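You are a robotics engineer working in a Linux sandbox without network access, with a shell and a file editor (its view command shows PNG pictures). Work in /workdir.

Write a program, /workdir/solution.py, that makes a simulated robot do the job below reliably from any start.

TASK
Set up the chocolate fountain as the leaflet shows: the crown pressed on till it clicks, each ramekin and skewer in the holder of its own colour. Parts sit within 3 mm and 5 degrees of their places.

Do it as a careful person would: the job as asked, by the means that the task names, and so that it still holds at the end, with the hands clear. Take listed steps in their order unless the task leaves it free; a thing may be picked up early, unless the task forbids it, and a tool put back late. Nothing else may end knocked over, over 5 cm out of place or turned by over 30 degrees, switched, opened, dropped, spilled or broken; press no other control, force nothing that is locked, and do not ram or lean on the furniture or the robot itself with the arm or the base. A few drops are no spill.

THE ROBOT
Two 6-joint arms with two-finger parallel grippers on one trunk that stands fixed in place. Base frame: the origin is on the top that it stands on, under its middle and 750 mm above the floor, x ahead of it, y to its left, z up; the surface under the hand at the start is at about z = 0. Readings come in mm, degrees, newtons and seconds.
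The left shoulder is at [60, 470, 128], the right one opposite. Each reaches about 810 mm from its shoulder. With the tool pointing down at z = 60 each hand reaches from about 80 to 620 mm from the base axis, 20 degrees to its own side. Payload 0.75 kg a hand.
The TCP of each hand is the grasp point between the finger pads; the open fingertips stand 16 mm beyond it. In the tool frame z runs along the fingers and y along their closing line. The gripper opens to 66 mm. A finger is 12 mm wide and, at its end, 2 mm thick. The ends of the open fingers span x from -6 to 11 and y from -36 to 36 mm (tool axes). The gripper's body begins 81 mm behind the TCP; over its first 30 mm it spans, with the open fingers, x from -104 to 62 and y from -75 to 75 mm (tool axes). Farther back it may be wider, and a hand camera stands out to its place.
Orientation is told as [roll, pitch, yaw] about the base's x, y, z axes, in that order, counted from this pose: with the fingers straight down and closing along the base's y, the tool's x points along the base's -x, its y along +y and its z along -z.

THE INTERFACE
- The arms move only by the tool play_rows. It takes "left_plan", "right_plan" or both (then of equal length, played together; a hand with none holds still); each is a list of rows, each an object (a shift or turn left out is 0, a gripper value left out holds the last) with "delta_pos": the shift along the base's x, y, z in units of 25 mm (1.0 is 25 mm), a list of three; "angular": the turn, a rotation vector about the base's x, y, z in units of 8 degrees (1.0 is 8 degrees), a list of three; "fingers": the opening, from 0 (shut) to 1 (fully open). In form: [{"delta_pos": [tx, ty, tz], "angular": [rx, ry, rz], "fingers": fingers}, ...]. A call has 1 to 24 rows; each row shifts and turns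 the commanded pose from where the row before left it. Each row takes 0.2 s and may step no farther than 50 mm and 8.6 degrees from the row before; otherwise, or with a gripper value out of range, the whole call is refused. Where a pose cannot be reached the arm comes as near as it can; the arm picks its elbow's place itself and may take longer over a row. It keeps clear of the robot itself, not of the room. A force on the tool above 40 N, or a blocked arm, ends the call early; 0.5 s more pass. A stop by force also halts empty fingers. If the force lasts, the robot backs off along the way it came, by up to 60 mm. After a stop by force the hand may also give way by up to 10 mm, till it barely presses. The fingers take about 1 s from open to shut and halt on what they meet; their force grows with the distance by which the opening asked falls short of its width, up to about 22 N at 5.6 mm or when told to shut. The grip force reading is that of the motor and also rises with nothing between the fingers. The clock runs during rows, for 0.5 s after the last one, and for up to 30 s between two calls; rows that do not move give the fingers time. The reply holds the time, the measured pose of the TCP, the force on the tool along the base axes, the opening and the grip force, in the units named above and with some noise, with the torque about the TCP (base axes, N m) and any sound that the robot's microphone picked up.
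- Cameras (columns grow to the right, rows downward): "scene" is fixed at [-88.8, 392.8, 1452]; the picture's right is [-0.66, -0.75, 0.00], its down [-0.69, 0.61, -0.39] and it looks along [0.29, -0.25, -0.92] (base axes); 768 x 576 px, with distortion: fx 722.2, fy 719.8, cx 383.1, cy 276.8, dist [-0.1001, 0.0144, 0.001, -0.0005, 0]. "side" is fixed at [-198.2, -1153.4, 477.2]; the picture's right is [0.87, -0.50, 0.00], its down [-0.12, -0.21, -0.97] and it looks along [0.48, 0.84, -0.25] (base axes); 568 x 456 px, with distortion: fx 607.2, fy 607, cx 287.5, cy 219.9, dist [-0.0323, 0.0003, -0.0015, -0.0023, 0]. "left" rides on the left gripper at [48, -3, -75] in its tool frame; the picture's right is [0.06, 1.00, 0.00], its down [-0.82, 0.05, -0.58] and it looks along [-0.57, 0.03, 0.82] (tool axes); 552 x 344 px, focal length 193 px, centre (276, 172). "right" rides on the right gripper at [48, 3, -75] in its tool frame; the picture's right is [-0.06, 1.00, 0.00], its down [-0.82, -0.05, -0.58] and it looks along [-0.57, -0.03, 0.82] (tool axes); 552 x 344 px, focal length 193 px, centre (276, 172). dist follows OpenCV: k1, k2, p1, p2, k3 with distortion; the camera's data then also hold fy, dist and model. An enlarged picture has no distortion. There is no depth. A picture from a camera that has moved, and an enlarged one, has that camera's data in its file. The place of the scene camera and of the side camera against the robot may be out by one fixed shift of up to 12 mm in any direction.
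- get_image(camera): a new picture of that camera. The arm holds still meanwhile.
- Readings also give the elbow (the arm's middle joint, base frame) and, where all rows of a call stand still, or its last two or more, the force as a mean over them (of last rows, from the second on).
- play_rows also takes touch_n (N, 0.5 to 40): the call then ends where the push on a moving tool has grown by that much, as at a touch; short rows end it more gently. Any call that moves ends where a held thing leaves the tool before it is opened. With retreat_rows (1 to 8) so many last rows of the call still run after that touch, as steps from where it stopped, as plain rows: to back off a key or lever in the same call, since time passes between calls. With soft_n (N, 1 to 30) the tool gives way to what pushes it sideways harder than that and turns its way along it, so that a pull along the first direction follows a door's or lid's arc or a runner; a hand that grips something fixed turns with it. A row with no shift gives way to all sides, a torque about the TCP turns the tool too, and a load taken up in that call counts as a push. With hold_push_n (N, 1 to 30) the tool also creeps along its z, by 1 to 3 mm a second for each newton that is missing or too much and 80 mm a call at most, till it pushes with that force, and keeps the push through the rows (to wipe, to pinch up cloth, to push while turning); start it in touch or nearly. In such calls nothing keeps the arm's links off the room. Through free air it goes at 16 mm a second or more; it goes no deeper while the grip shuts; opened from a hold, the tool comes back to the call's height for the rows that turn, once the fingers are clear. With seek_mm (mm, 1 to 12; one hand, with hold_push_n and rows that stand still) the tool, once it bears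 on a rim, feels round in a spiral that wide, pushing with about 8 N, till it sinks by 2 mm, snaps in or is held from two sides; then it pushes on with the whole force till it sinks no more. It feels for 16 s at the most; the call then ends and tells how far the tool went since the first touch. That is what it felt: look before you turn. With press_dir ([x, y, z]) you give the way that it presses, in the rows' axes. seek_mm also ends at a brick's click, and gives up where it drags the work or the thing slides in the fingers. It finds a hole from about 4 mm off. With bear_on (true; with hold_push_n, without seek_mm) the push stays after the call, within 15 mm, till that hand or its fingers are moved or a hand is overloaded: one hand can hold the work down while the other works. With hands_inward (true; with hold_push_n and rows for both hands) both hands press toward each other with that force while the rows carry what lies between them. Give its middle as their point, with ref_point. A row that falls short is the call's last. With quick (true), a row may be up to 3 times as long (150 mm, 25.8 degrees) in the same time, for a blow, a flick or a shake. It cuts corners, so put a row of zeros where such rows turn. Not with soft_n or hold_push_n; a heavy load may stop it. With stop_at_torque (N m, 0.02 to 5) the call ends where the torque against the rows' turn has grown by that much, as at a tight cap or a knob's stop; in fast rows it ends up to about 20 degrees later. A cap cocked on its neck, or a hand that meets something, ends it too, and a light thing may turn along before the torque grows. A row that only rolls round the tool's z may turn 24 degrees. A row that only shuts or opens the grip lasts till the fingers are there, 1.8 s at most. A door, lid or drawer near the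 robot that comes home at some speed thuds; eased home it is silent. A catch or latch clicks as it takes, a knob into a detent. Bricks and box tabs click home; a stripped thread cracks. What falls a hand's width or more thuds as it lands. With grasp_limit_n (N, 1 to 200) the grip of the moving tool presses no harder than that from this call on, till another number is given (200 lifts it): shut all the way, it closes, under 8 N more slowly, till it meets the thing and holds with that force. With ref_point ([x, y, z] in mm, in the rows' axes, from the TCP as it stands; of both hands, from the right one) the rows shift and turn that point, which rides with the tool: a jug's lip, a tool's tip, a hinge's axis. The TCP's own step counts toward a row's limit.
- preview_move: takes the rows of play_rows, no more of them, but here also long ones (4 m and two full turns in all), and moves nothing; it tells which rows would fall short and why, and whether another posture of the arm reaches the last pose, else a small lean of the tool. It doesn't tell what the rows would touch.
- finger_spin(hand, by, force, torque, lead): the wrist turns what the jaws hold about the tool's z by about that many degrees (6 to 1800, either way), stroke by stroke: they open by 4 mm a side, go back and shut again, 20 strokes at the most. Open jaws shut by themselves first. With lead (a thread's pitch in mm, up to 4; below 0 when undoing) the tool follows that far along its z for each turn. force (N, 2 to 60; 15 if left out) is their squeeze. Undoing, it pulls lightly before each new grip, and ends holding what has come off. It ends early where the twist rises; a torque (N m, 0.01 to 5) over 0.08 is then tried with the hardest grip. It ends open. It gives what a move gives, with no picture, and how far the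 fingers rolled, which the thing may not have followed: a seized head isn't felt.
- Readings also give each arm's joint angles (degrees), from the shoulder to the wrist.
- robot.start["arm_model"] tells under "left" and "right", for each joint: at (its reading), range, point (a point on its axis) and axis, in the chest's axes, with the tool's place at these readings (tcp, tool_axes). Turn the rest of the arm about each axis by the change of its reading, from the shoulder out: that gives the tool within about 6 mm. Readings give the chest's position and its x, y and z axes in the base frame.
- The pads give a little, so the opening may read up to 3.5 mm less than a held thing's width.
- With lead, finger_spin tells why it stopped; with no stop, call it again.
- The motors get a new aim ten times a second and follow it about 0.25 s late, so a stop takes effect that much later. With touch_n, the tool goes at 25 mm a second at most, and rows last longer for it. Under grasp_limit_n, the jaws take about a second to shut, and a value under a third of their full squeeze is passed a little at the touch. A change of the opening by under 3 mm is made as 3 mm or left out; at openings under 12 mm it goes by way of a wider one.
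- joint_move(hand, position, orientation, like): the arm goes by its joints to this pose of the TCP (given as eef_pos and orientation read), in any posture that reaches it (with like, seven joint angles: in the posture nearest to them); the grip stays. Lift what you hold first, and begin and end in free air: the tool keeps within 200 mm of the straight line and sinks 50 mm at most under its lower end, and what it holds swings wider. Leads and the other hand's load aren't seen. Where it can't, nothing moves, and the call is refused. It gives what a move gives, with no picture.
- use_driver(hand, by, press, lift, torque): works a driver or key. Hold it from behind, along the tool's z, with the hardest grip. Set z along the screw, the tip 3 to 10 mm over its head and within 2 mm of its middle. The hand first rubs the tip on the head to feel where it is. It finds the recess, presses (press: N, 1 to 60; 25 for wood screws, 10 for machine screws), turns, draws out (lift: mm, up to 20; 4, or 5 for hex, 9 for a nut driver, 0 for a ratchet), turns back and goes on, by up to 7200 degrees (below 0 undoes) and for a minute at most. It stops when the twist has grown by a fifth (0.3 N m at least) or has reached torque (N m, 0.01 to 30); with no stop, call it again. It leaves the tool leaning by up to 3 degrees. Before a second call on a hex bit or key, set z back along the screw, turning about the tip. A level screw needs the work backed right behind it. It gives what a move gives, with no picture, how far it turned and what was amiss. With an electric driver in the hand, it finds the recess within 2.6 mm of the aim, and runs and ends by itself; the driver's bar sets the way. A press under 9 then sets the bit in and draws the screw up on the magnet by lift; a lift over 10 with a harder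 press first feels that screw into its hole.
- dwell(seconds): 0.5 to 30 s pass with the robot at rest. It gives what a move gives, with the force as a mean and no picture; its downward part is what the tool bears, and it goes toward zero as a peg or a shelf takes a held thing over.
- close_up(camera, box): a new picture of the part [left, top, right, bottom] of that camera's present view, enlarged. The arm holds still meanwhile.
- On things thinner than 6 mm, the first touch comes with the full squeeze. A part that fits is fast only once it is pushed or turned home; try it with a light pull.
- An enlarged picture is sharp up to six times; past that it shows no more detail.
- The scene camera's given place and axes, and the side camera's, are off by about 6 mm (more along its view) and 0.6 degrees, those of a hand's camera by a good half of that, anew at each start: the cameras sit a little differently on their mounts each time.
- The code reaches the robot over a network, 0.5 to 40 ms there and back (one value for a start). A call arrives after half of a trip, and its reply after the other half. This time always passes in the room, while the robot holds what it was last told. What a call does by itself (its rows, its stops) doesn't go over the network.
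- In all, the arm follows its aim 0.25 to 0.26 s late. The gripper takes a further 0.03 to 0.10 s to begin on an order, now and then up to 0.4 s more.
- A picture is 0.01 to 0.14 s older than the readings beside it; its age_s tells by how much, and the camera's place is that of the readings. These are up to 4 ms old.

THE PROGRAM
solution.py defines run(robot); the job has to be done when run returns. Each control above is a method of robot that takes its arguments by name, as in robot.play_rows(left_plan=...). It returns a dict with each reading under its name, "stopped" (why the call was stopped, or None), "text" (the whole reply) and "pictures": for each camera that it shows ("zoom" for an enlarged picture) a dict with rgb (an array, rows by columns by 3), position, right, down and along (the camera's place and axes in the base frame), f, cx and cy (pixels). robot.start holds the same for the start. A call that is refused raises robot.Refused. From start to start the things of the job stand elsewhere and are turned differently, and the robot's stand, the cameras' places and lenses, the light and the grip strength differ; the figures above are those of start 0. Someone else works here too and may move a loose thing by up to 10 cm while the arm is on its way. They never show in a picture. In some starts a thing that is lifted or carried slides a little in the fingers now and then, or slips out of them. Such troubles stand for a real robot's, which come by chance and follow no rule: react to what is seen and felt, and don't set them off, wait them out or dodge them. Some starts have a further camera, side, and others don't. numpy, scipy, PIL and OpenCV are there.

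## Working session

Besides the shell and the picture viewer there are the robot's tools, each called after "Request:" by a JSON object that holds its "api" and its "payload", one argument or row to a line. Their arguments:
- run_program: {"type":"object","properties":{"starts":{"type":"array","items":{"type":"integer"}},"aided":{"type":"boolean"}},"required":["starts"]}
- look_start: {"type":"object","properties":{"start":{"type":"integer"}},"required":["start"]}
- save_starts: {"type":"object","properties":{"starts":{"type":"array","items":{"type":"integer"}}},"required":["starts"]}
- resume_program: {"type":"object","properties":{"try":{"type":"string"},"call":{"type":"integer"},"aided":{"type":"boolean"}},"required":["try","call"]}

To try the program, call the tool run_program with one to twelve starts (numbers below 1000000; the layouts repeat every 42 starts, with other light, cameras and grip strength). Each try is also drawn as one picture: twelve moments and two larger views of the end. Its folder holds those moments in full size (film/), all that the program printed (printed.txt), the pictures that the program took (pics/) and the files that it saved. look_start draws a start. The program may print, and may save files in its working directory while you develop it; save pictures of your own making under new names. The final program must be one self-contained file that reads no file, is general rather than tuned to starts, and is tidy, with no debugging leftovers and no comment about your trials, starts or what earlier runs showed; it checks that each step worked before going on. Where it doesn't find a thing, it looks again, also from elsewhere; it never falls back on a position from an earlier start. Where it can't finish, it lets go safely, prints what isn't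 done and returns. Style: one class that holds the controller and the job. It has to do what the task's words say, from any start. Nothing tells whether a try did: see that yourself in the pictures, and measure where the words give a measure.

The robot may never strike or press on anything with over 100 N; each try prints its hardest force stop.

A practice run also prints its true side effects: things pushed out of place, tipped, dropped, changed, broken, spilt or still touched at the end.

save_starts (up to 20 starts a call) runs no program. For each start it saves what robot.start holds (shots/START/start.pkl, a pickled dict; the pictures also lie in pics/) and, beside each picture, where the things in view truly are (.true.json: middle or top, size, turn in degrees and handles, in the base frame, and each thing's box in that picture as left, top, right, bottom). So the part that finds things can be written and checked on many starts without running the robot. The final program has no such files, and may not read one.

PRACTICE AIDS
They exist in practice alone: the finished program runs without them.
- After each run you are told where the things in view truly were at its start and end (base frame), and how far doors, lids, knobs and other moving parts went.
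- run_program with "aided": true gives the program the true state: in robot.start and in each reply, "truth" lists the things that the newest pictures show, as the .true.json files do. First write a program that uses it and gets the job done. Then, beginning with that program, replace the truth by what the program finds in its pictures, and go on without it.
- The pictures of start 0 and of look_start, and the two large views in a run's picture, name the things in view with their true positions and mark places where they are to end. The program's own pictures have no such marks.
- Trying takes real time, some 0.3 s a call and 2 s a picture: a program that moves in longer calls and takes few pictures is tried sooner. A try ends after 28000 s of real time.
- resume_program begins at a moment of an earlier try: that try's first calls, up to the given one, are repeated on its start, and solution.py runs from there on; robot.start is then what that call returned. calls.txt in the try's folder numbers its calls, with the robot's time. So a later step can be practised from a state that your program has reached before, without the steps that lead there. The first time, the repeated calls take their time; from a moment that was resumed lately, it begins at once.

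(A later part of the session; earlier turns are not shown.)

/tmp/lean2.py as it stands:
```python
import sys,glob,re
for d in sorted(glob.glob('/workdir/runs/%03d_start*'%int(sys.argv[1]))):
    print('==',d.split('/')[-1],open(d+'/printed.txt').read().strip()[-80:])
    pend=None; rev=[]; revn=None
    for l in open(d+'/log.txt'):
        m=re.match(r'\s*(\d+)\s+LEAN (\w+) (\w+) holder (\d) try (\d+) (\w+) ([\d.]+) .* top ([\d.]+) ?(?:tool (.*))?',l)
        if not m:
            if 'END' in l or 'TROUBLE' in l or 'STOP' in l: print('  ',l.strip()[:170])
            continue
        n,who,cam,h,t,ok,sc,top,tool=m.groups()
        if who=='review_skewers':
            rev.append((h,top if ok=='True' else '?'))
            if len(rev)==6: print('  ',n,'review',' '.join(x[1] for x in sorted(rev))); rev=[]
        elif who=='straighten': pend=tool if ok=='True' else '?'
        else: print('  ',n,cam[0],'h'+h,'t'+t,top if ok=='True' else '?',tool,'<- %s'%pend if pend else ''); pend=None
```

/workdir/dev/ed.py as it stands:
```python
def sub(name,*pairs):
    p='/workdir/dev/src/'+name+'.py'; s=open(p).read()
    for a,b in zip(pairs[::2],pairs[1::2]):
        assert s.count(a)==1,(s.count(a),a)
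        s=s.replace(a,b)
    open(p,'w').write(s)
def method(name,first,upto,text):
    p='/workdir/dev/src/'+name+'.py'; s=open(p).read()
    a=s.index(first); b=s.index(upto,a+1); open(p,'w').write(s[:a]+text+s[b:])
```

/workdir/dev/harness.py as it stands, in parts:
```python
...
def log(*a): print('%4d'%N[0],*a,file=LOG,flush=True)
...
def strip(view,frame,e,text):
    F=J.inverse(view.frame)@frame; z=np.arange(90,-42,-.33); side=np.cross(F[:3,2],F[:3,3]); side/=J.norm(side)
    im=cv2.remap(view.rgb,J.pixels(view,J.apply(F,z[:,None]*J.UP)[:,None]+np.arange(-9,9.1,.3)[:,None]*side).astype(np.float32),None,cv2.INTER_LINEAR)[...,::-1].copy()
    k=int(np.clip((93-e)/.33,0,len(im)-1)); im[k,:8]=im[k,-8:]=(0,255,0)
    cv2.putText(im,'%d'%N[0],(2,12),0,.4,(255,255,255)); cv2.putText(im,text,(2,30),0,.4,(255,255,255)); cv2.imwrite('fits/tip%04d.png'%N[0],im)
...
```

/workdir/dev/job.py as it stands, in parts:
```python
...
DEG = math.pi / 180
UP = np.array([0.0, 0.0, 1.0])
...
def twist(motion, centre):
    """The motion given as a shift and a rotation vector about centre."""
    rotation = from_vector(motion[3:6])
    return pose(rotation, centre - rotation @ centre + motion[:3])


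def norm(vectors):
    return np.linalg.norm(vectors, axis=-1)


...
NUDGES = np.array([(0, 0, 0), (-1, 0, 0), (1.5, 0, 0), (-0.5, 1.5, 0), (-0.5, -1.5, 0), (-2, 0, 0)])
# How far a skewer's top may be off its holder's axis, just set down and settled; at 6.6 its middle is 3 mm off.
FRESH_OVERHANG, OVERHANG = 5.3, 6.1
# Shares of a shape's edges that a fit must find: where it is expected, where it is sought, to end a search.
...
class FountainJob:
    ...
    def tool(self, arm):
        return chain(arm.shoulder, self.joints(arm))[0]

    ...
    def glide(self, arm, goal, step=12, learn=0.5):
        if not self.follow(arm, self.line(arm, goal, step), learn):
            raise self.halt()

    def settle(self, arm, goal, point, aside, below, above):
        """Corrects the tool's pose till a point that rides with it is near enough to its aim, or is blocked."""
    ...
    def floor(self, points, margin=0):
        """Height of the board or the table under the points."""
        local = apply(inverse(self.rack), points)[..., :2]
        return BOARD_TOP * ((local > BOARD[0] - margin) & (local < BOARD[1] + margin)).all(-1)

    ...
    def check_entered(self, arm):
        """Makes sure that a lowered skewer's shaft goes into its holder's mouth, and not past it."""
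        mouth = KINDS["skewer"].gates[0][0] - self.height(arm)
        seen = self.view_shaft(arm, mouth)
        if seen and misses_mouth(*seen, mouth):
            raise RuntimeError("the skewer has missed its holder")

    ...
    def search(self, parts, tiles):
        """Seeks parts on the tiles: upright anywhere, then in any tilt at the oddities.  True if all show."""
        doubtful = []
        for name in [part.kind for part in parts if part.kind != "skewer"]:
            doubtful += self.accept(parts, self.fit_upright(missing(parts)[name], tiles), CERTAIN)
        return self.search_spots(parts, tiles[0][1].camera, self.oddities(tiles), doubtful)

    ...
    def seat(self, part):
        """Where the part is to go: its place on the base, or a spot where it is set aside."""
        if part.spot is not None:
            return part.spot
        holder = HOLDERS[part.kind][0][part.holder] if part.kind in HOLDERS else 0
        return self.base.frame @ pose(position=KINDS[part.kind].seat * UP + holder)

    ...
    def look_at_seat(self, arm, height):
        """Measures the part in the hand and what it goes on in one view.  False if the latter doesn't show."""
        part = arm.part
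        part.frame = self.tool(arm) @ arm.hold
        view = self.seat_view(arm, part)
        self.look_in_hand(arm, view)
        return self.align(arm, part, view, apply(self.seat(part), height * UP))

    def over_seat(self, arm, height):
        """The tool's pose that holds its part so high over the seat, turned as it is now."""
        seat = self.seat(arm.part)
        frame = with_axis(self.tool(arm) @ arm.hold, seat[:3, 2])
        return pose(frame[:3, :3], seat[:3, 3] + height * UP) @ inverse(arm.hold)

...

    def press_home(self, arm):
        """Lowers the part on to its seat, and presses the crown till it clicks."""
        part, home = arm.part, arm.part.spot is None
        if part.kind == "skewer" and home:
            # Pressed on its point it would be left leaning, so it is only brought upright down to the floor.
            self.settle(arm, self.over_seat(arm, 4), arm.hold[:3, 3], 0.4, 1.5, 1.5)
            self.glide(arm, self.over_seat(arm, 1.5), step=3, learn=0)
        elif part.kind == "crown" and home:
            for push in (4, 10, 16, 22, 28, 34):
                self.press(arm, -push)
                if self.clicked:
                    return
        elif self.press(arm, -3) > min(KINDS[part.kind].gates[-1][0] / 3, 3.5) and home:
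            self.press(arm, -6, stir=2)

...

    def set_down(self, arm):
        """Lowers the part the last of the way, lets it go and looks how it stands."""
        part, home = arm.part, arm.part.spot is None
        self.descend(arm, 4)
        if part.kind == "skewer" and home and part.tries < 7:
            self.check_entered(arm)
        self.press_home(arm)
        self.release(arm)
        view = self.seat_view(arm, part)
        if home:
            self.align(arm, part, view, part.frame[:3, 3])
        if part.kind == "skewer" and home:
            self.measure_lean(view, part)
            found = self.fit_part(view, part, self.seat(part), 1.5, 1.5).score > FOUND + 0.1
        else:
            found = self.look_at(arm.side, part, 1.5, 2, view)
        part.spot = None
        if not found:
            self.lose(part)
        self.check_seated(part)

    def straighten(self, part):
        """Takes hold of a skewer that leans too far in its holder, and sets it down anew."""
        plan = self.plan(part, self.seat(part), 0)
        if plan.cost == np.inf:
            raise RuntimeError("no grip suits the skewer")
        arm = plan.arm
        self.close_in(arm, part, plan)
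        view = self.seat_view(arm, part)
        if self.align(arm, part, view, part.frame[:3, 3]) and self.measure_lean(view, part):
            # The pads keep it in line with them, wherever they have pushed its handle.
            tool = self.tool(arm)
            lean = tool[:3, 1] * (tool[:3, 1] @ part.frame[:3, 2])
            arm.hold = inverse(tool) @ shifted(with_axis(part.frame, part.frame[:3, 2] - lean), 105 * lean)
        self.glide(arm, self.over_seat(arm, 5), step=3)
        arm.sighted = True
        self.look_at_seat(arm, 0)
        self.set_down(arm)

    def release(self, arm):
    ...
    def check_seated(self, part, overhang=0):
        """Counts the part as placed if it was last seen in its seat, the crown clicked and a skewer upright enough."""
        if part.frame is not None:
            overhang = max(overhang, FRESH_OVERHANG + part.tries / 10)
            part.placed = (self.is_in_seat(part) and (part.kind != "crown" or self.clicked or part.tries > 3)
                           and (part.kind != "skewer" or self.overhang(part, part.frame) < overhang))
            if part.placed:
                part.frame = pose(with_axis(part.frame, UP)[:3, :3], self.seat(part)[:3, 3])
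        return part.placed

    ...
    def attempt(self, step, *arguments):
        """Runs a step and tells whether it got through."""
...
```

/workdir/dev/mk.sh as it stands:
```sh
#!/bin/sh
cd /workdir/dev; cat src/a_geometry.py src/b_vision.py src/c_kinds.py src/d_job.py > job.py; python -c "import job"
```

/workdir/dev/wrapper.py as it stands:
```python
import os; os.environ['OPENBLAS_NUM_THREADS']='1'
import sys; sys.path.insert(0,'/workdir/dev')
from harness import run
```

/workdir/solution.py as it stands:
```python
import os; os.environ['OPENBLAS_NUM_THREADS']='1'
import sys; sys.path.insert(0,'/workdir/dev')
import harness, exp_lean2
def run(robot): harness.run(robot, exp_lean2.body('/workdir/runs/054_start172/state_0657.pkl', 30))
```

```bash
cd /workdir/dev; grep -h "VAR\|LEAN\|TROUBLE\|END" ../runs/055_start172/log.txt | awk '/review_skewers/{printf "%s%s", (p?" ":"REVIEW "), $NF; p=1; next} {if(p)print ""; p=0; print}' | sed 's/LEAN //; s/holder /h/; s/try 7 //' | cut -c1-110
```

```text
   9   straighten left h0 True 0.59 [-0.3 -0.5] top 0.5 tool [ 0.2 -0.5]
  14   VAR (0.7, 1.5) tip [-0.5 -1. ] handle [-1.9 -0.6  2. ]
  18   set_down left h0 True 0.75 [-3.  4.] top 5.0 tool [-5.   0.2]
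  27   straighten right h3 True 0.69 [-1.4 -5.5] top 5.7 tool [-5.1 -2.4]
  35   VAR (0.7, 0.8) tip [ 0.  -0.6] handle [-1.4 -0.4 -0.1]
  39   set_down right h3 True 0.73 [-6.2 -1.1] top 6.3 tool [-4.8  4.1]
  49   straighten left h1 True 0.67 [-1.9  1.2] top 2.2 tool [-2.1 -0.6]
  54   VAR (1.0, 2.2) tip [-1.5 -0.8] handle [-3.6 -0.2  2.4]
  58   set_down left h1 True 0.77 [-5.6  6.8] top 8.8 tool [-8.8  0.2]
  67   straighten right h4 True 0.63 [-1.1 -2.8] top 3.0 tool [-2.8 -0.9]
  71   VAR (0.3, 1.5) tip [-0.8  0.4] handle [-1.8  0.3  1.9]
  75   set_down right h4 True 0.70 [-3.7  1.1] top 3.9 tool [-1.5  3.5]
  84   straighten left h2 True 0.68 [-2.5  1.1] top 2.7 tool [-2.5 -1.1]
  91   VAR (0.7, 1.5) tip [-0.5  0. ] handle [-1.9 -0.1  2. ]
  95   set_down left h2 True 0.73 [-5.   3.1] top 5.9 tool [-5.6 -1.8]
 104   straighten right h5 True 0.51 [2.6 1.8] top 3.1 tool [ 3.  -0.9]
 109   VAR (0.7, 0.8) tip [-0.2 -0.6] handle [-1.5 -0.4  1.8]
 113   set_down right h5 True 0.70 [2.7 0.3] top 2.7 tool [ 2.  -1.9]
REVIEW 7.3 3.9 4.2 7.8 2.9 4.6
 123   straighten left h0 True 0.61 [-3.9  0.6] top 3.9 tool [-3.  -2.5]
 130   VAR (1.0, 2.2) tip [-1.2 -0.5] handle [-3.3 -0.4  2.2]
 134   set_down left h0 True 0.76 [-4.   5.1] top 6.5 tool [-6.5  0.3]
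 143   straighten right h3 True 0.67 [-1.2 -4.1] top 4.2 tool [-3.9 -1.7]
 152   VAR (0.3, 1.5) tip [-0.7  0.7] handle [-1.4  0.3  1.7]
 156   set_down right h3 True 0.78 [-1.8 -3.5] top 4.0 tool [-3.9 -0.8]
 166   straighten left h1 True 0.66 [-4.6  3.1] top 5.5 tool [-5.3 -1.5]
 170   VAR (0.7, 1.5) tip [-0.9 -0.1] handle [-1.9 -0.1  2.4]
 174   set_down left h1 True 0.72 [-6.5  0.3] top 6.5 tool [-4.5 -4.7]
 184   straighten right h4 True 0.65 [-0.9 -1.4] top 1.6 tool [-1.6 -0.2]
 190   VAR (0.7, 0.8) tip [0.  0.9] handle [-1.4  0.3  0.8]
 194   set_down right h4 True 0.71 [-1.3 -2.3] top 2.6 tool [-2.5 -0.5]
 205   straighten left h2 True 0.72 [-3.4  2.9] top 4.5 tool [-4.5 -0.7]
 210   VAR (1.0, 2.2) tip [-1.5 -0.1] handle [-3.6  0.3  1.7]
 214   set_down left h2 True 0.73 [-3.6  5.9] top 6.9 tool [-6.8  1.1]
 224   straighten right h5 True 0.56 [ 1.2 -0.1] top 1.2 tool [ 0.7 -1. ]
 230   VAR (0.3, 1.5) tip [-0.8 -0. ] handle [-1.5  0.2  0.8]
 234   set_down right h5 True 0.71 [4.5 1.1] top 4.6 tool [ 3.7 -2.7]
REVIEW 4.5 6.3 2.8 6.3 4.9 6.0
 244   straighten left h0 True 0.65 [-4.2  2.6] top 4.9 tool [-4.7 -1.5]
 248   VAR (0.7, 0.8) tip [-0.5 -0.5] handle [-1.6 -0.4  2.3]
 252   set_down left h0 True 0.76 [-5.7 -0.2] top 5.7 tool [-3.6 -4.4]
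 262   straighten right h3 True 0.78 [-2.2 -2.7] top 3.5 tool [-3.5 -0. ]
 271   VAR (1.0, 2.2) tip [-1.9  0.1] handle [-3.8  0.2  0.2]
 275   set_down right h3 True 0.79 [-3.4 -4.2] top 5.4 tool [-5.4 -0.1]
 288   straighten left h1 True 0.62 [-3.9  0.9] top 4.0 tool [-3.6 -1.8]
 291   VAR (0.3, 1.5) tip [-0.6 -0.3] handle [-1.1 -0.5  0.8]
 295   set_down left h1 True 0.76 [-3.9  1.7] top 4.3 tool [-4.1 -1.2]
 304   straighten right h4 True 0.61 [-1.5 -2.3] top 2.7 tool [-2.7 -0.3]
 313   VAR (0.7, 1.5) tip [-2.2  0.3] handle [-3.3  0.2  0.3]
 317   set_down right h4 True 0.71 [-2.6 -3.3] top 4.2 tool [-4.2 -0.1]
 325   straighten left h2 True 0.71 [-7.   2.1] top 7.3 tool [-6.8 -2.9]
 329   VAR (0.7, 0.8) tip [-0.4 -0.6] handle [-1.7 -0.1  1.3]
 333   set_down left h2 True 0.73 [ 5.4 -2.2] top 5.8 tool [5.6 1.8]
 341   straighten right h5 True 0.51 [1.6 3.3] top 3.7 tool [3.6 0.9]
 344   VAR (1.0, 2.2) tip [-1.1 -0.1] handle [-2.7 -0.2  1.9]
 348   set_down right h5 True 0.73 [-1.6 -0.7] top 1.8 tool [-1.6  0.8]
REVIEW 6.3 6.8 4.5 3.9 1.9 5.9
 359   straighten left h0 True 0.56 [-3.1  0.2] top 3.1 tool [-2.2 -2.3]
 365   VAR (0.3, 1.5) tip [-1.1 -0. ] handle [-1.4 -0.1  1.5]
 369   set_down left h0 True 0.75 [-3.3  3. ] top 4.5 tool [-4.4 -0.6]
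 379   straighten right h3 True 0.69 [-2.1 -4.4] top 4.8 tool [-4.7 -1.2]
 388   VAR (0.7, 1.5) tip [-0.2  0.5] handle [-1.6  0.1  1.5]
 392   set_down right h3 True 0.81 [-1.7 -2.5] top 3.0 tool [-3.  -0.3]
 407   straighten left h1 True 0.64 [-3.8  0.9] top 3.9 tool [-3.1 -2.3]
 411   VAR (0.7, 0.8) tip [-0.8  0.3] handle [-2.5  0.   1.7]
 415   set_down left h1 True 0.73 [-3.   4.1] top 5.1 tool [-5.1  0.4]
 424   straighten right h4 True 0.66 [-2.4 -3.5] top 4.2 tool [-4.2 -0.3]
 433   VAR (1.0, 2.2) tip [-1.  1.] handle [-2.9  0.7  0.7]
 437   set_down right h4 True 0.68 [-2.5 -3.4] top 4.3 tool [-4.3 -0.2]
 448   straighten left h2 True 0.69 [ 3.  -4.9] top 5.8 tool [ 5.5 -1.8]
 457   VAR (0.3, 1.5) tip [ 0.  -0.3] handle [-0.7 -0.2  1.9]
 461   set_down left h2 True 0.80 [-2.1  6.6] top 6.9 tool [-5.8  3.7]
 470   straighten right h5 True 0.63 [-2.3 -2.1] top 3.1 tool [-3.1  0.4]
 477   VAR (0.7, 1.5) tip [-0.3  0.8] handle [-1.6  0.6  0.8]
 481   set_down right h5 True 0.70 [2.  5.4] top 5.8 tool [5.4 1.9]
REVIEW 3.7 6.8 4.7 4.6 6.5 4.1
 491   straighten left h0 True 0.61 [-3.3  0.6] top 3.3 tool [-2.6 -2.1]
 500   VAR (1.0, 2.2) tip [-1.1 -0.1] handle [-3.4  0.1  2.6]
 504   set_down left h0 True 0.78 [-4.8  6.3] top 7.9 tool [-7.9  0.4]
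 515   straighten right h3 True 0.78 [-0.7 -2.5] top 2.6 tool [-2.4 -1. ]
 518   VAR (0.3, 1.5) tip [-0.9  0.3] handle [-1.4  0.2  0.2]
 522   set_down right h3 True 0.78 [-1.6 -1.7] top 2.4 tool [-2.4  0.2]
 535   straighten left h1 True 0.69 [-3.7  2.2] top 4.3 tool [-4.  -1.4]
 541   VAR (0.7, 1.5) tip [-0.   0.1] handle [-1.7 -0.1  2.7]
 545   set_down left h1 True 0.75 [-3.6  4.3] top 5.6 tool [-5.6 -0. ]
 554   straighten right h4 True 0.63 [-2.8 -2.1] top 3.5 tool [-3.5  0.2]
 557   VAR (0.7, 0.8) tip [-0.5 -0.3] handle [-1.5 -0.5  1.3]
 561   set_down right h4 True 0.76 [-2.4 -2.5] top 3.5 tool [-3.4 -0.4]
 570   straighten left h2 True 0.73 [-6.1  2. ] top 6.4 tool [-6.  -2.3]
 575   VAR (1.0, 2.2) tip [-1.2  0.3] handle [-2.9  0.1  0.6]
 579   set_down left h2 True 0.72 [-7.9 -0.3] top 7.9 tool [-5.9 -5.3]
 588   straighten right h5 True 0.53 [3.7 4.2] top 5.6 tool [ 5.6 -0.3]
 592   VAR (0.3, 1.5) tip [-1.5  0.1] handle [-2.   0.1  2.4]
 596   set_down right h5 True 0.69 [3.4 4.6] top 5.7 tool [5.7 0.2]
REVIEW 2.9 7.7 4.0 4.9 6.3 6.1
 598 END 1650s cpu 38s mem 189MB
```

```bash
cat > /tmp/e3.py <<'EOF'
import sys; sys.path.insert(0,'/workdir/dev')
from ed import *
sub('d_job',
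'''    def press_home(self, arm):
        """Lowers the part on to its seat, and presses the crown till it clicks."""
        part, home = arm.part, arm.part.spot is None
        if part.kind == "skewer" and home:
            # Pressed on its point it would be left leaning, so it is only brought upright down to the floor.
            self.settle(arm, self.over_seat(arm, 4), arm.hold[:3, 3], 0.4, 1.5, 1.5)
            self.glide(arm, self.over_seat(arm, 1.5), step=3, learn=0)
        elif part.kind == "crown" and home:
''',
'''    def stand_skewer(self, arm, side):
        """Lowers a skewer, without pressing, along the wall of its holder that it is to rest on: so it leans least."""
        self.settle(arm, self.over_seat(arm, 4), arm.hold[:3, 3], 0.4, 1.5, 1.5)
        wall = side * np.cross(UP, self.tool(arm)[:3, 1])
        toward_wall = twist(np.r_[1.3 * wall, 0.25 * DEG * np.cross(UP, wall)], self.seat(arm.part)[:3, 3])
        self.glide(arm, toward_wall @ self.over_seat(arm, 1.5), step=3, learn=0)

    def press_home(self, arm):
        """Presses the part down till it bears on its seat, and the crown till it clicks."""
        part, home = arm.part, arm.part.spot is None
        if part.kind == "crown" and home:
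''',
'''    def set_down(self, arm):
''', '''    def set_down(self, arm, side=1):
''',
'''        if part.kind == "skewer" and home and part.tries < 7:
            self.check_entered(arm)
        self.press_home(arm)
''', '''        if part.kind == "skewer" and home:
            if part.tries < 7:
                self.check_entered(arm)
            self.stand_skewer(arm, side)
        else:
            self.press_home(arm)
''',
'''        self.glide(arm, self.over_seat(arm, 5), step=3)
        arm.sighted = True
        self.look_at_seat(arm, 0)
        self.set_down(arm)
''', '''        side = np.sign(np.cross(UP, self.tool(arm)[:3, 1]) @ part.frame[:3, 2]) or 1
        self.glide(arm, self.over_seat(arm, 5), step=3)
        arm.sighted = True
        self.attempt(self.look_at_seat, arm, 0)
        self.set_down(arm, side)
''')
EOF
cd /workdir/dev && cp -r src src_v10 && python /tmp/e3.py && ./mk.sh && awk 'length>120' job.py; cp wrapper.py ../solution.py
cat > /tmp/reg.py <<'EOF'
import numpy as np,re,glob
T={'053_start167':((397,21),[(408,142),(446,132),(486,106),(482,-64),(446,-88),(406,-97)]),
'053_start168':((397,71),[(404,193),(447,177),(485,154),(481,-11),(450,-37),(405,-46)]),
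'053_start169':((347,71),[(354,192),(395,180),(435,153),(435,-11),(396,-37),(353,-50)]),
'054_start170':((347,71),[(358,192),(397,183),(433,157),(433,-10),(398,-40),(354,-51)]),
'054_start171':((397,-29),[(403,90),(446,81),(482,53),(482,-113),(446,-138),(404,-151)]),
'054_start172':((347,21),[(356,142),(397,131),(431,105),(432,-63),(396,-89),(355,-96)]),
'054_start173':((347,71),[(358,191),(399,179),(435,155),(433,-15),(399,-40),(357,-49)]),
'055_start172':((347,21),[(353,143),(396,132),(430,104),(432,-63),(396,-89),(357,-96)])}
nom=np.array([(120*np.cos(a),120*np.sin(a)) for a in np.radians([86,65,44,-44,-65,-86])])
A=[];b=[]
for k,(base,sk) in T.items():
    L={}
    for l in open('/workdir/runs/%s/log.txt'%k):
        m=re.search(r'review_skewers scene holder (\d) try \d+ True [\d.]+ \[(.*?)\]',l)
        if m: L[int(m[1])]=np.array(m[2].split(),float)
    for h in range(6):
        o=np.array(sk[h])-base-nom[h]; l=L[h]; u=l/np.linalg.norm(l)
        for j in (0,1): A.append([u[j],l[j],j==0,j==1]); b.append(o[j])
A=np.array(A,float);b=np.array(b); x=np.linalg.lstsq(A,b,rcond=None)[0]; r=A@x-b
print(x.round(3),r.std().round(2),'3 mm at',((3-x[0])/x[1]).round(2), 'at 6.1:',(x[0]+6.1*x[1]).round(2))
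EOF
python /tmp/reg.py
```

```text
[ 0.565  0.378  0.16  -0.027] 0.35 3 mm at 6.45 at 6.1: 2.87
```

```bash
cat > /tmp/e4.py <<'EOF'
import sys; sys.path.insert(0,'/workdir/dev')
from ed import *
sub('d_job','FRESH_OVERHANG + part.tries / 10','FRESH_OVERHANG + part.tries / 12')
sub('c_kinds','at 6.6 its middle','at 6.4 its middle','= 5.3, 6.1','= 5.2, 5.9')
EOF
cd /workdir/dev && python /tmp/e4.py && ./mk.sh && cp wrapper.py ../solution.py
```

```text
(no output)
```

Request:
{"api": "run_program", "payload": {
  "starts": [174,175,176,177]
}}

```text
start 174: the program ran to its end; ended at 974 s after 750 calls; force stops 0; side effects: none; picture: runs/056_start174/film.png
truly, at the start (base frame, mm): fountain base middle [397.0, 21.0, 54.0], turned -90.0 degrees; fountain basin middle [456.0, 258.0, 32.0], turned -90.0 degrees; auger middle [497.0, 393.0, 95.0], turned -90.0 degrees; fountain tower middle [410.0, -179.0, 77.0], turned -90.0 degrees; large tier middle [299.0, 428.0, 27.0], turned 23.0 degrees; medium tier middle [296.0, 261.0, 25.0], turned -54.0 degrees; small tier middle [347.0, -299.0, 24.0], turned 86.0 degrees; strawberry ramekin middle [199.0, -240.0, 27.0], turned -87.0 degrees; sponge ramekin middle [335.0, -173.0, 34.0], turned 5.0 degrees; marshmallow ramekin middle [245.0, -360.0, 34.0], turned -51.0 degrees; dipping skewer middle [505.0, -194.0, 88.0], turned -90.0 degrees; dipping skewer middle [502.0, -352.0, 88.0], turned -90.0 degrees; dipping skewer middle [502.0, -274.0, 88.0], turned -90.0 degrees; dipping skewer middle [505.0, -158.0, 88.0], turned -90.0 degrees; dipping skewer middle [506.0, -312.0, 88.0], turned -90.0 degrees; dipping skewer middle [505.0, -236.0, 88.0], turned -90.0 degrees
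truly, at the end (base frame, mm): fountain base middle [397.0, 21.0, 54.0], turned -90.0 degrees; fountain basin middle [398.0, 21.0, 98.0], turned -109.0 degrees; auger middle [397.0, 21.0, 153.0], turned -131.0 degrees; fountain tower middle [399.0, 21.0, 147.0], turned 40.0 degrees; large tier middle [400.0, 20.0, 136.0], turned -28.0 degrees; medium tier middle [399.0, 21.0, 165.0], turned -83.0 degrees; small tier middle [399.0, 21.0, 191.0], turned 147.0 degrees; strawberry ramekin middle [321.0, 95.0, 46.0], turned 76.0 degrees; sponge ramekin middle [292.0, 21.0, 46.0], turned 16.0 degrees; marshmallow ramekin middle [322.0, -52.0, 46.0], turned -20.0 degrees; dipping skewer middle [405.0, 142.0, 88.0], turned 19.0 degrees; dipping skewer middle [446.0, 131.0, 88.0], turned 39.0 degrees; dipping skewer middle [483.0, 106.0, 88.0], turned 40.0 degrees; dipping skewer middle [485.0, -60.0, 88.0], turned -123.0 degrees; dipping skewer middle [448.0, -86.0, 88.0], turned -48.0 degrees; dipping skewer middle [404.0, -100.0, 88.0], turned -70.0 degrees
The fountain is set up.

start 175: the program ran to its end; ended at 1164 s after 898 calls; force stops 0; side effects: none; picture: runs/056_start175/film.png
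truly, at the start (base frame, mm): fountain base middle [397.0, 21.0, 54.0], turned -90.0 degrees; fountain basin middle [456.0, 258.0, 32.0], turned -90.0 degrees; auger middle [497.0, 393.0, 95.0], turned -90.0 degrees; fountain tower middle [410.0, -179.0, 77.0], turned -90.0 degrees; large tier middle [271.0, 429.0, 23.0], turned 37.0 degrees; medium tier middle [260.0, 239.0, 25.0], turned 6.0 degrees; small tier middle [410.0, -267.0, 24.0], turned -90.0 degrees; strawberry ramekin middle [225.0, -175.0, 28.0], turned -112.0 degrees; sponge ramekin middle [227.0, -320.0, 28.0], turned -61.0 degrees; marshmallow ramekin middle [333.0, -358.0, 34.0], turned -49.0 degrees; dipping skewer middle [505.0, -193.0, 88.0], turned -90.0 degrees; dipping skewer middle [502.0, -352.0, 88.0], turned -90.0 degrees; dipping skewer middle [502.0, -274.0, 88.0], turned -90.0 degrees; dipping skewer middle [505.0, -158.0, 88.0], turned -90.0 degrees; dipping skewer middle [506.0, -311.0, 88.0], turned -90.0 degrees; dipping skewer middle [505.0, -236.0, 88.0], turned -90.0 degrees
truly, at the end (base frame, mm): fountain base middle [397.0, 21.0, 54.0], turned -90.0 degrees; fountain basin middle [397.0, 22.0, 98.0], turned -109.0 degrees; auger middle [397.0, 21.0, 153.0], turned -135.0 degrees; fountain tower middle [398.0, 22.0, 147.0], turned 33.0 degrees; large tier middle [398.0, 21.0, 136.0], turned -93.0 degrees; medium tier middle [397.0, 23.0, 165.0], turned 29.0 degrees; small tier middle [398.0, 22.0, 191.0], turned -87.0 degrees; strawberry ramekin middle [321.0, 94.0, 46.0], turned -93.0 degrees; sponge ramekin middle [293.0, 22.0, 46.0], turned -108.0 degrees; marshmallow ramekin middle [322.0, -51.0, 46.0], turned -8.0 degrees; dipping skewer middle [404.0, 143.0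, 88.0], turned 21.0 degrees; dipping skewer middle [450.0, 130.0, 88.0], turned 42.0 degrees; dipping skewer middle [485.0, 106.0, 88.0], turned 42.0 degrees; dipping skewer middle [481.0, -64.0, 88.0], turned -132.0 degrees; dipping skewer middle [447.0, -88.0, 88.0], turned -78.0 degrees; dipping skewer middle [407.0, -97.0, 88.0], turned -70.0 degrees
The fountain is set up.

start 176: the program ran to its end; ended at 963 s after 762 calls; force stops 0; side effects: none; picture: runs/056_start176/film.png
truly, at the start (base frame, mm): fountain base middle [347.0, 71.0, 54.0], turned -90.0 degrees; fountain basin middle [406.0, 308.0, 32.0], turned -90.0 degrees; auger middle [447.0, 443.0, 95.0], turned -90.0 degrees; fountain tower middle [360.0, -129.0, 77.0], turned -90.0 degrees; large tier middle [303.0, 480.0, 27.0], turned -111.0 degrees; medium tier middle [217.0, 287.0, 25.0], turned -4.0 degrees; small tier middle [360.0, -217.0, 24.0], turned -90.0 degrees; strawberry ramekin middle [268.0, -124.0, 34.0], turned -90.0 degrees; sponge ramekin middle [216.0, -199.0, 34.0], turned -167.0 degrees; marshmallow ramekin middle [195.0, -325.0, 34.0], turned -67.0 degrees; dipping skewer middle [455.0, -143.0, 88.0], turned -90.0 degrees; dipping skewer middle [452.0, -302.0, 88.0], turned -90.0 degrees; dipping skewer middle [452.0, -224.0, 88.0], turned -90.0 degrees; dipping skewer middle [455.0, -108.0, 88.0], turned -90.0 degrees; dipping skewer middle [456.0, -262.0, 88.0], turned -90.0 degrees; dipping skewer middle [455.0, -186.0, 88.0], turned -90.0 degrees
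truly, at the end (base frame, mm): fountain base middle [347.0, 71.0, 54.0], turned -90.0 degrees; fountain basin middle [349.0, 71.0, 98.0], turned -110.0 degrees; auger middle [348.0, 71.0, 153.0], turned -127.0 degrees; fountain tower middle [349.0, 70.0, 147.0], turned -82.0 degrees; large tier middle [349.0, 70.0, 136.0], turned -161.0 degrees; medium tier middle [349.0, 70.0, 165.0], turned -5.0 degrees; small tier middle [349.0, 70.0, 191.0], turned -40.0 degrees; strawberry ramekin middle [272.0, 144.0, 46.0], turned -80.0 degrees; sponge ramekin middle [242.0, 72.0, 46.0], turned 173.0 degrees; marshmallow ramekin middle [272.0, -1.0, 46.0], turned -51.0 degrees; dipping skewer middle [355.0, 192.0, 88.0], turned 8.0 degrees; dipping skewer middle [397.0, 177.0, 88.0], turned 28.0 degrees; dipping skewer middle [432.0, 156.0, 88.0], turned 41.0 degrees; dipping skewer middle [436.0, -13.0, 88.0], turned -121.0 degrees; dipping skewer middle [397.0, -39.0, 88.0], turned -70.0 degrees; dipping skewer middle [356.0, -47.0, 88.0], turned -71.0 degrees
The fountain is set up.

start 177: the program ran to its end; ended at 1033 s after 814 calls; force stops 0; side effects: none; picture: runs/056_start177/film.png
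truly, at the start (base frame, mm): fountain base middle [297.0, 71.0, 54.0], turned -90.0 degrees; fountain basin middle [356.0, 308.0, 32.0], turned -90.0 degrees; auger middle [397.0, 443.0, 95.0], turned -90.0 degrees; fountain tower middle [312.0, -111.0, 77.0], turned -93.0 degrees; large tier middle [257.0, 426.0, 27.0], turned -90.0 degrees; medium tier middle [157.0, 305.0, 25.0], turned 11.0 degrees; small tier middle [455.0, -384.0, 12.0], turned -130.0 degrees; strawberry ramekin middle [218.0, -124.0, 34.0], turned -90.0 degrees; sponge ramekin middle [109.0, -178.0, 27.0], turned 101.0 degrees; marshmallow ramekin middle [215.0, -329.0, 34.0], turned 5.0 degrees; dipping skewer middle [405.0, -143.0, 88.0], turned -90.0 degrees; dipping skewer middle [402.0, -302.0, 88.0], turned -90.0 degrees; dipping skewer middle [402.0, -224.0, 88.0], turned -90.0 degrees; dipping skewer middle [405.0, -108.0, 88.0], turned -90.0 degrees; dipping skewer middle [406.0, -261.0, 88.0], turned -90.0 degrees; dipping skewer middle [405.0, -186.0, 88.0], turned -90.0 degrees
truly, at the end (base frame, mm): fountain base middle [297.0, 71.0, 54.0], turned -90.0 degrees; fountain basin middle [298.0, 71.0, 98.0], turned -119.0 degrees; auger middle [297.0, 71.0, 153.0], turned -132.0 degrees; fountain tower middle [298.0, 71.0, 147.0], turned -91.0 degrees; large tier middle [299.0, 70.0, 136.0], turned -149.0 degrees; medium tier middle [299.0, 71.0, 165.0], turned 21.0 degrees; small tier middle [299.0, 71.0, 191.0], turned -97.0 degrees; strawberry ramekin middle [221.0, 145.0, 46.0], turned -80.0 degrees; sponge ramekin middle [192.0, 71.0, 46.0], turned -9.0 degrees; marshmallow ramekin middle [222.0, -2.0, 46.0], turned 41.0 degrees; dipping skewer middle [304.0, 193.0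, 88.0], turned -2.0 degrees; dipping skewer middle [349.0, 181.0, 88.0], turned 25.0 degrees; dipping skewer middle [383.0, 156.0, 88.0], turned 32.0 degrees; dipping skewer middle [381.0, -13.0, 88.0], turned -122.0 degrees; dipping skewer middle [347.0, -38.0, 88.0], turned -57.0 degrees; dipping skewer middle [306.0, -50.0, 88.0], turned -71.0 degrees
The fountain is set up.
```

```bash
cd /workdir/dev; python /tmp/lean2.py 56
```

```text
== 056_start174 The fountain is set up.
   399 r h3 t1 5.5 [3.3 4.4] 
   424 r h3 t2 4.5 [4.2 1.5] <- [ 4.1 -5.4]
   478 l h2 t1 5.9 [-5.9 -0.4] 
   497 l h2 t2 3.0 [-2.8  1. ] <- [-5.6  0.4]
   536 r h4 t1 6.2 [1.8 6. ] 
   558 r h4 t2 5.8 [5.1 2.7] <- [ 4.4 -3.4]
   608 l h1 t1 3.7 [-3.7 -0.1] 
   650 r h5 t1 6.3 [-3.   5.5] 
   671 r h5 t2 4.2 [-4.2  0.3] <- [-1.4 -3. ]
   721 l h0 t1 4.0 [-3.6  1.7] 
   746 r h4 t3 3.4 [2.3 2.5] <- [ 5.3 -4.9]
   750 review 3.1 3.8 3.1 5.8 4.0 4.1
   750 END 1082s cpu 81s mem 593MB
== 056_start175 The fountain is set up.
   254 STOP stopped in row 5 (left hand): the held thing left the tool; the commanded pose is now the measured one
   254 TROUBLE RuntimeError('the arm was stopped: stopped in row 5 (left hand): the held thing left the tool; the commanded pose is now the measured one') < install fetch li
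   424 r h3 t1 6.7 [-5.3  4.1] 
   451 r h3 t2 4.4 [-4.4  0. ] <- [-4.9 -0.2]
   504 l h2 t1 5.2 [ 5.  -1.3] 
   538 r h4 t1 7.2 [-7.1 -1.3] 
   563 r h4 t2 5.6 [-1.5 -5.4] <- [-5.3 -0.7]
   618 l h1 t1 5.6 [-5.6 -0.5] 
   643 l h1 t2 5.8 [5.8 0.4] <- [-5.5  1.7]
   679 r h5 t1 4.7 [4.7 0.7] 
   734 l h0 t1 4.1 [-4.  1.] 
   755 r h4 t3 5.6 [-5.6  0.2] <- [-0.3  1. ]
   779 r h4 t4 3.3 [-3.3  0.1] <- [-4. -0.]
   802 l h1 t3 4.3 [3.5 2.5] <- [6.3 1. ]
   806 review 4.4 4.4 7.7 5.3 2.8 6.1
   820 TROUBLE RuntimeError('the skewer has moved in the fingers') < look_at_seat look_in_hand
   826 l h2 t2 6.2 [5.  3.6] <- [6.2 1.4]
   847 r h5 t2 5.7 [3.7 4.3] <- [ 4.8 -0.6]
   861 TROUBLE RuntimeError('the skewer has moved in the fingers') < look_at_seat look_in_hand
   873 l h2 t3 5.0 [1.6 4.8] <- [6.4 1.6]
   894 r h5 t3 3.4 [3.4 0.1] <- [ 3.1 -2.5]
   898 review 4.7 4.8 5.1 5.0 2.9 4.0
   898 END 1311s cpu 95s mem 541MB
== 056_start176 The fountain is set up.
   402 r h3 t1 5.3 [-1.4  5.1] 
   463 l h2 t1 4.0 [-3.9 -0.3] 
   500 r h4 t1 3.2 [-3.2  0.2] 
   554 l h1 t1 6.1 [-6.  -0.9] 
   578 l h1 t2 4.8 [ 1.4 -4.6] <- [-5.3 -0.7]
   619 r h5 t1 6.7 [1.7 6.5] 
   639 r h5 t2 2.6 [ 2.6 -0.2] <- [ 2.9 -1.1]
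   697 l h0 t1 4.3 [-4.1  1.3] 
   701 review 3.8 5.1 4.6 7.2 3.8 3.5
   730 r h3 t2 6.6 [1.4 6.4] <- [-0.1 -2.2]
   757 r h3 t3 4.5 [ 1.3 -4.3] <- [ 3.  -1.3]
   762 review 3.9 5.2 4.9 4.3 3.9 3.6
   762 END 1096s cpu 95s mem 777MB
== 056_start177 The fountain is set up.
   74 TROUBLE RuntimeError('the ramekin is not where it was') < install fetch close_in aim_at
   415 r h3 t1 3.7 [-3.6 -1. ] 
   469 l h2 t1 6.4 [-6.4  0.5] 
   493 l h2 t2 6.8 [-3.8 -5.7] <- [-6.1  2. ]
   536 r h4 t1 2.4 [-2.4  0.7] 
   593 l h1 t1 5.3 [-4.8 -2.1] 
   638 r h5 t1 4.3 [-2.8 -3.3] 
   693 l h0 t1 6.9 [-6.9 -0.3] 
   719 l h0 t2 5.0 [-4.9  0.7] <- [-4.3  0.7]
   737 l h2 t3 2.7 [-2.6  0.4] <- [-2.2  2.9]
   741 review 4.9 6.0 2.7 5.7 2.4 3.9
   764 l h1 t2 5.7 [-4.2 -3.9] <- [-5.1  2.9]
   791 l h1 t3 6.4 [-4.1 -4.9] <- [-3.3  2.6]
   810 l h1 t4 2.0 [0.6 1.9] <- [-4.1  3. ]
   814 review 5.3 1.9 2.8 5.6 2.4 4.3
   814 END 1222s cpu 92s mem 606MB
```

```bash
cd /workdir/dev; cp -r src src_v11; sed -n 1,32p job.py; python - <<'EOF'
import ast,re,collections
src=open('job.py').read(); t=ast.parse(src)
names=collections.Counter(re.findall(r'[A-Za-z_]\w*',src))
defs=[n.name for n in ast.walk(t) if isinstance(n,(ast.FunctionDef,ast.ClassDef))]+[x.id for n in t.body if isinstance(n,ast.Assign) for tt in n.targets for x in ast.walk(tt) if isinstance(x,ast.Name)]
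print('unused',[d for d in defs if names[d]<2]); print('classes',[n.name for n in ast.walk(t) if isinstance(n,ast.ClassDef)])
print([ (i+1,l.strip()) for i,l in enumerate(src.splitlines()) if re.search(r'open\(|print\(|pickle|truth|imwrite|sleep|TODO|trial|start \d',l)])
EOF
grep -n "^ *# [A-Za-z]" job.py | cut -c1-170; awk 'length>120' job.py | wc -l; wc -l job.py
```

```text
"""Sets up the chocolate fountain: ramekins, basin, auger, tower, tiers, crown, skewers.

Every part is a turned solid of known profile.  Its pose is found by fitting that profile's
edges to a picture: roughly with the scene camera, finely with the camera of the hand that
is about to take or place it.  Lengths are in mm, angles in radians unless said otherwise,
and a pose is a 4 x 4 matrix in the base frame whose z is the axis of the part or tool.
"""
import itertools
import math
from functools import lru_cache
from types import SimpleNamespace as Record

import cv2
import numpy as np
from scipy.ndimage import gaussian_filter
from scipy.optimize import least_squares, linear_sum_assignment
from scipy.sparse.csgraph import dijkstra
from scipy.spatial import KDTree
from scipy.spatial.transform import Rotation

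DEG = math.pi / 180
UP = np.array([0.0, 0.0, 1.0])


# ---------------------------------------------------------------- rigid motions

def pose(rotation=np.eye(3), position=(0, 0, 0)):
    rotation, position = np.asarray(rotation), np.asarray(position)
    out = np.zeros(np.broadcast_shapes(rotation.shape[:-2], position.shape[:-1]) + (4, 4))
    out[..., :3, :3], out[..., :3, 3], out[..., 3, 3] = rotation, position, 1
    return out

unused ['__init__']
classes ['FountainJob']
[(2176, 'print("Not done: nothing was set up, because", self.last_trouble)'), (2192, 'print("Not in place:", ", ".join(left), "-", self.last_trouble)'), (2194, 'print("All parts are in place, but the crown was not heard to click.")'), (2196, 'print("The fountain is set up.")')]
113:# Cross-sections of a finger in the tool frame: z, least x, greatest x, thickness.
116:# Spheres (x, y, z, radius) that cover the gripper's rail, its motor and both camera housings.
189:# Profiles: radius, height, how well that circle shows, how well the next wall's outline shows.
685:# Grips by which a skewer is passed from hand to hand.
690:# Holders on the base: their places, and points on them that show their colour even where flat tops glare.
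694:# Corners of the board and the table, from the middle of the skewers' rack; x of the table's edge behind the mast.
700:# Room that the hand leaves to other things: as a rule, and where a part can't be got at otherwise.
702:# Aims for the tries at a narrow place, in mm away from the shoulder and across.
704:# How far a skewer's top may be off its holder's axis, just set down and settled; at 6.4 its middle is 3 mm off.
706:# Shares of a shape's edges that a fit must find: where it is expected, where it is sought, to end a search.
708:# Views of the base for calibrating: bearing, lean and roll of the tool, aim past its middle, least distance.
945:        # The robot keeps the arm off its own pedestal, and goes by its joints' readings in that.
1523:        # Far holders are filled first, so that nothing stands between the hand's camera and the next one.
1764:                # The fingers are to stand it upright in its socket, where it would wedge if it leant.
2007:            # The pads keep it in line with them, wherever they have pushed its handle.
2059:        # Only the tower can slide on to a narrower step of its own and still be held.
2110:                # A thing that can't be got at may have been mistaken for the part.
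0
2200 job.py
```

```bash
cd /workdir; cp dev/job.py solution.py; cp solution.py dev/solution_057.py; md5sum solution.py; df -h /workdir | tail -1
```

```text
7757bf7acea1e129e2061156fd4afa1e  solution.py
/dev/vda        252G   48G   34G  59% /
```

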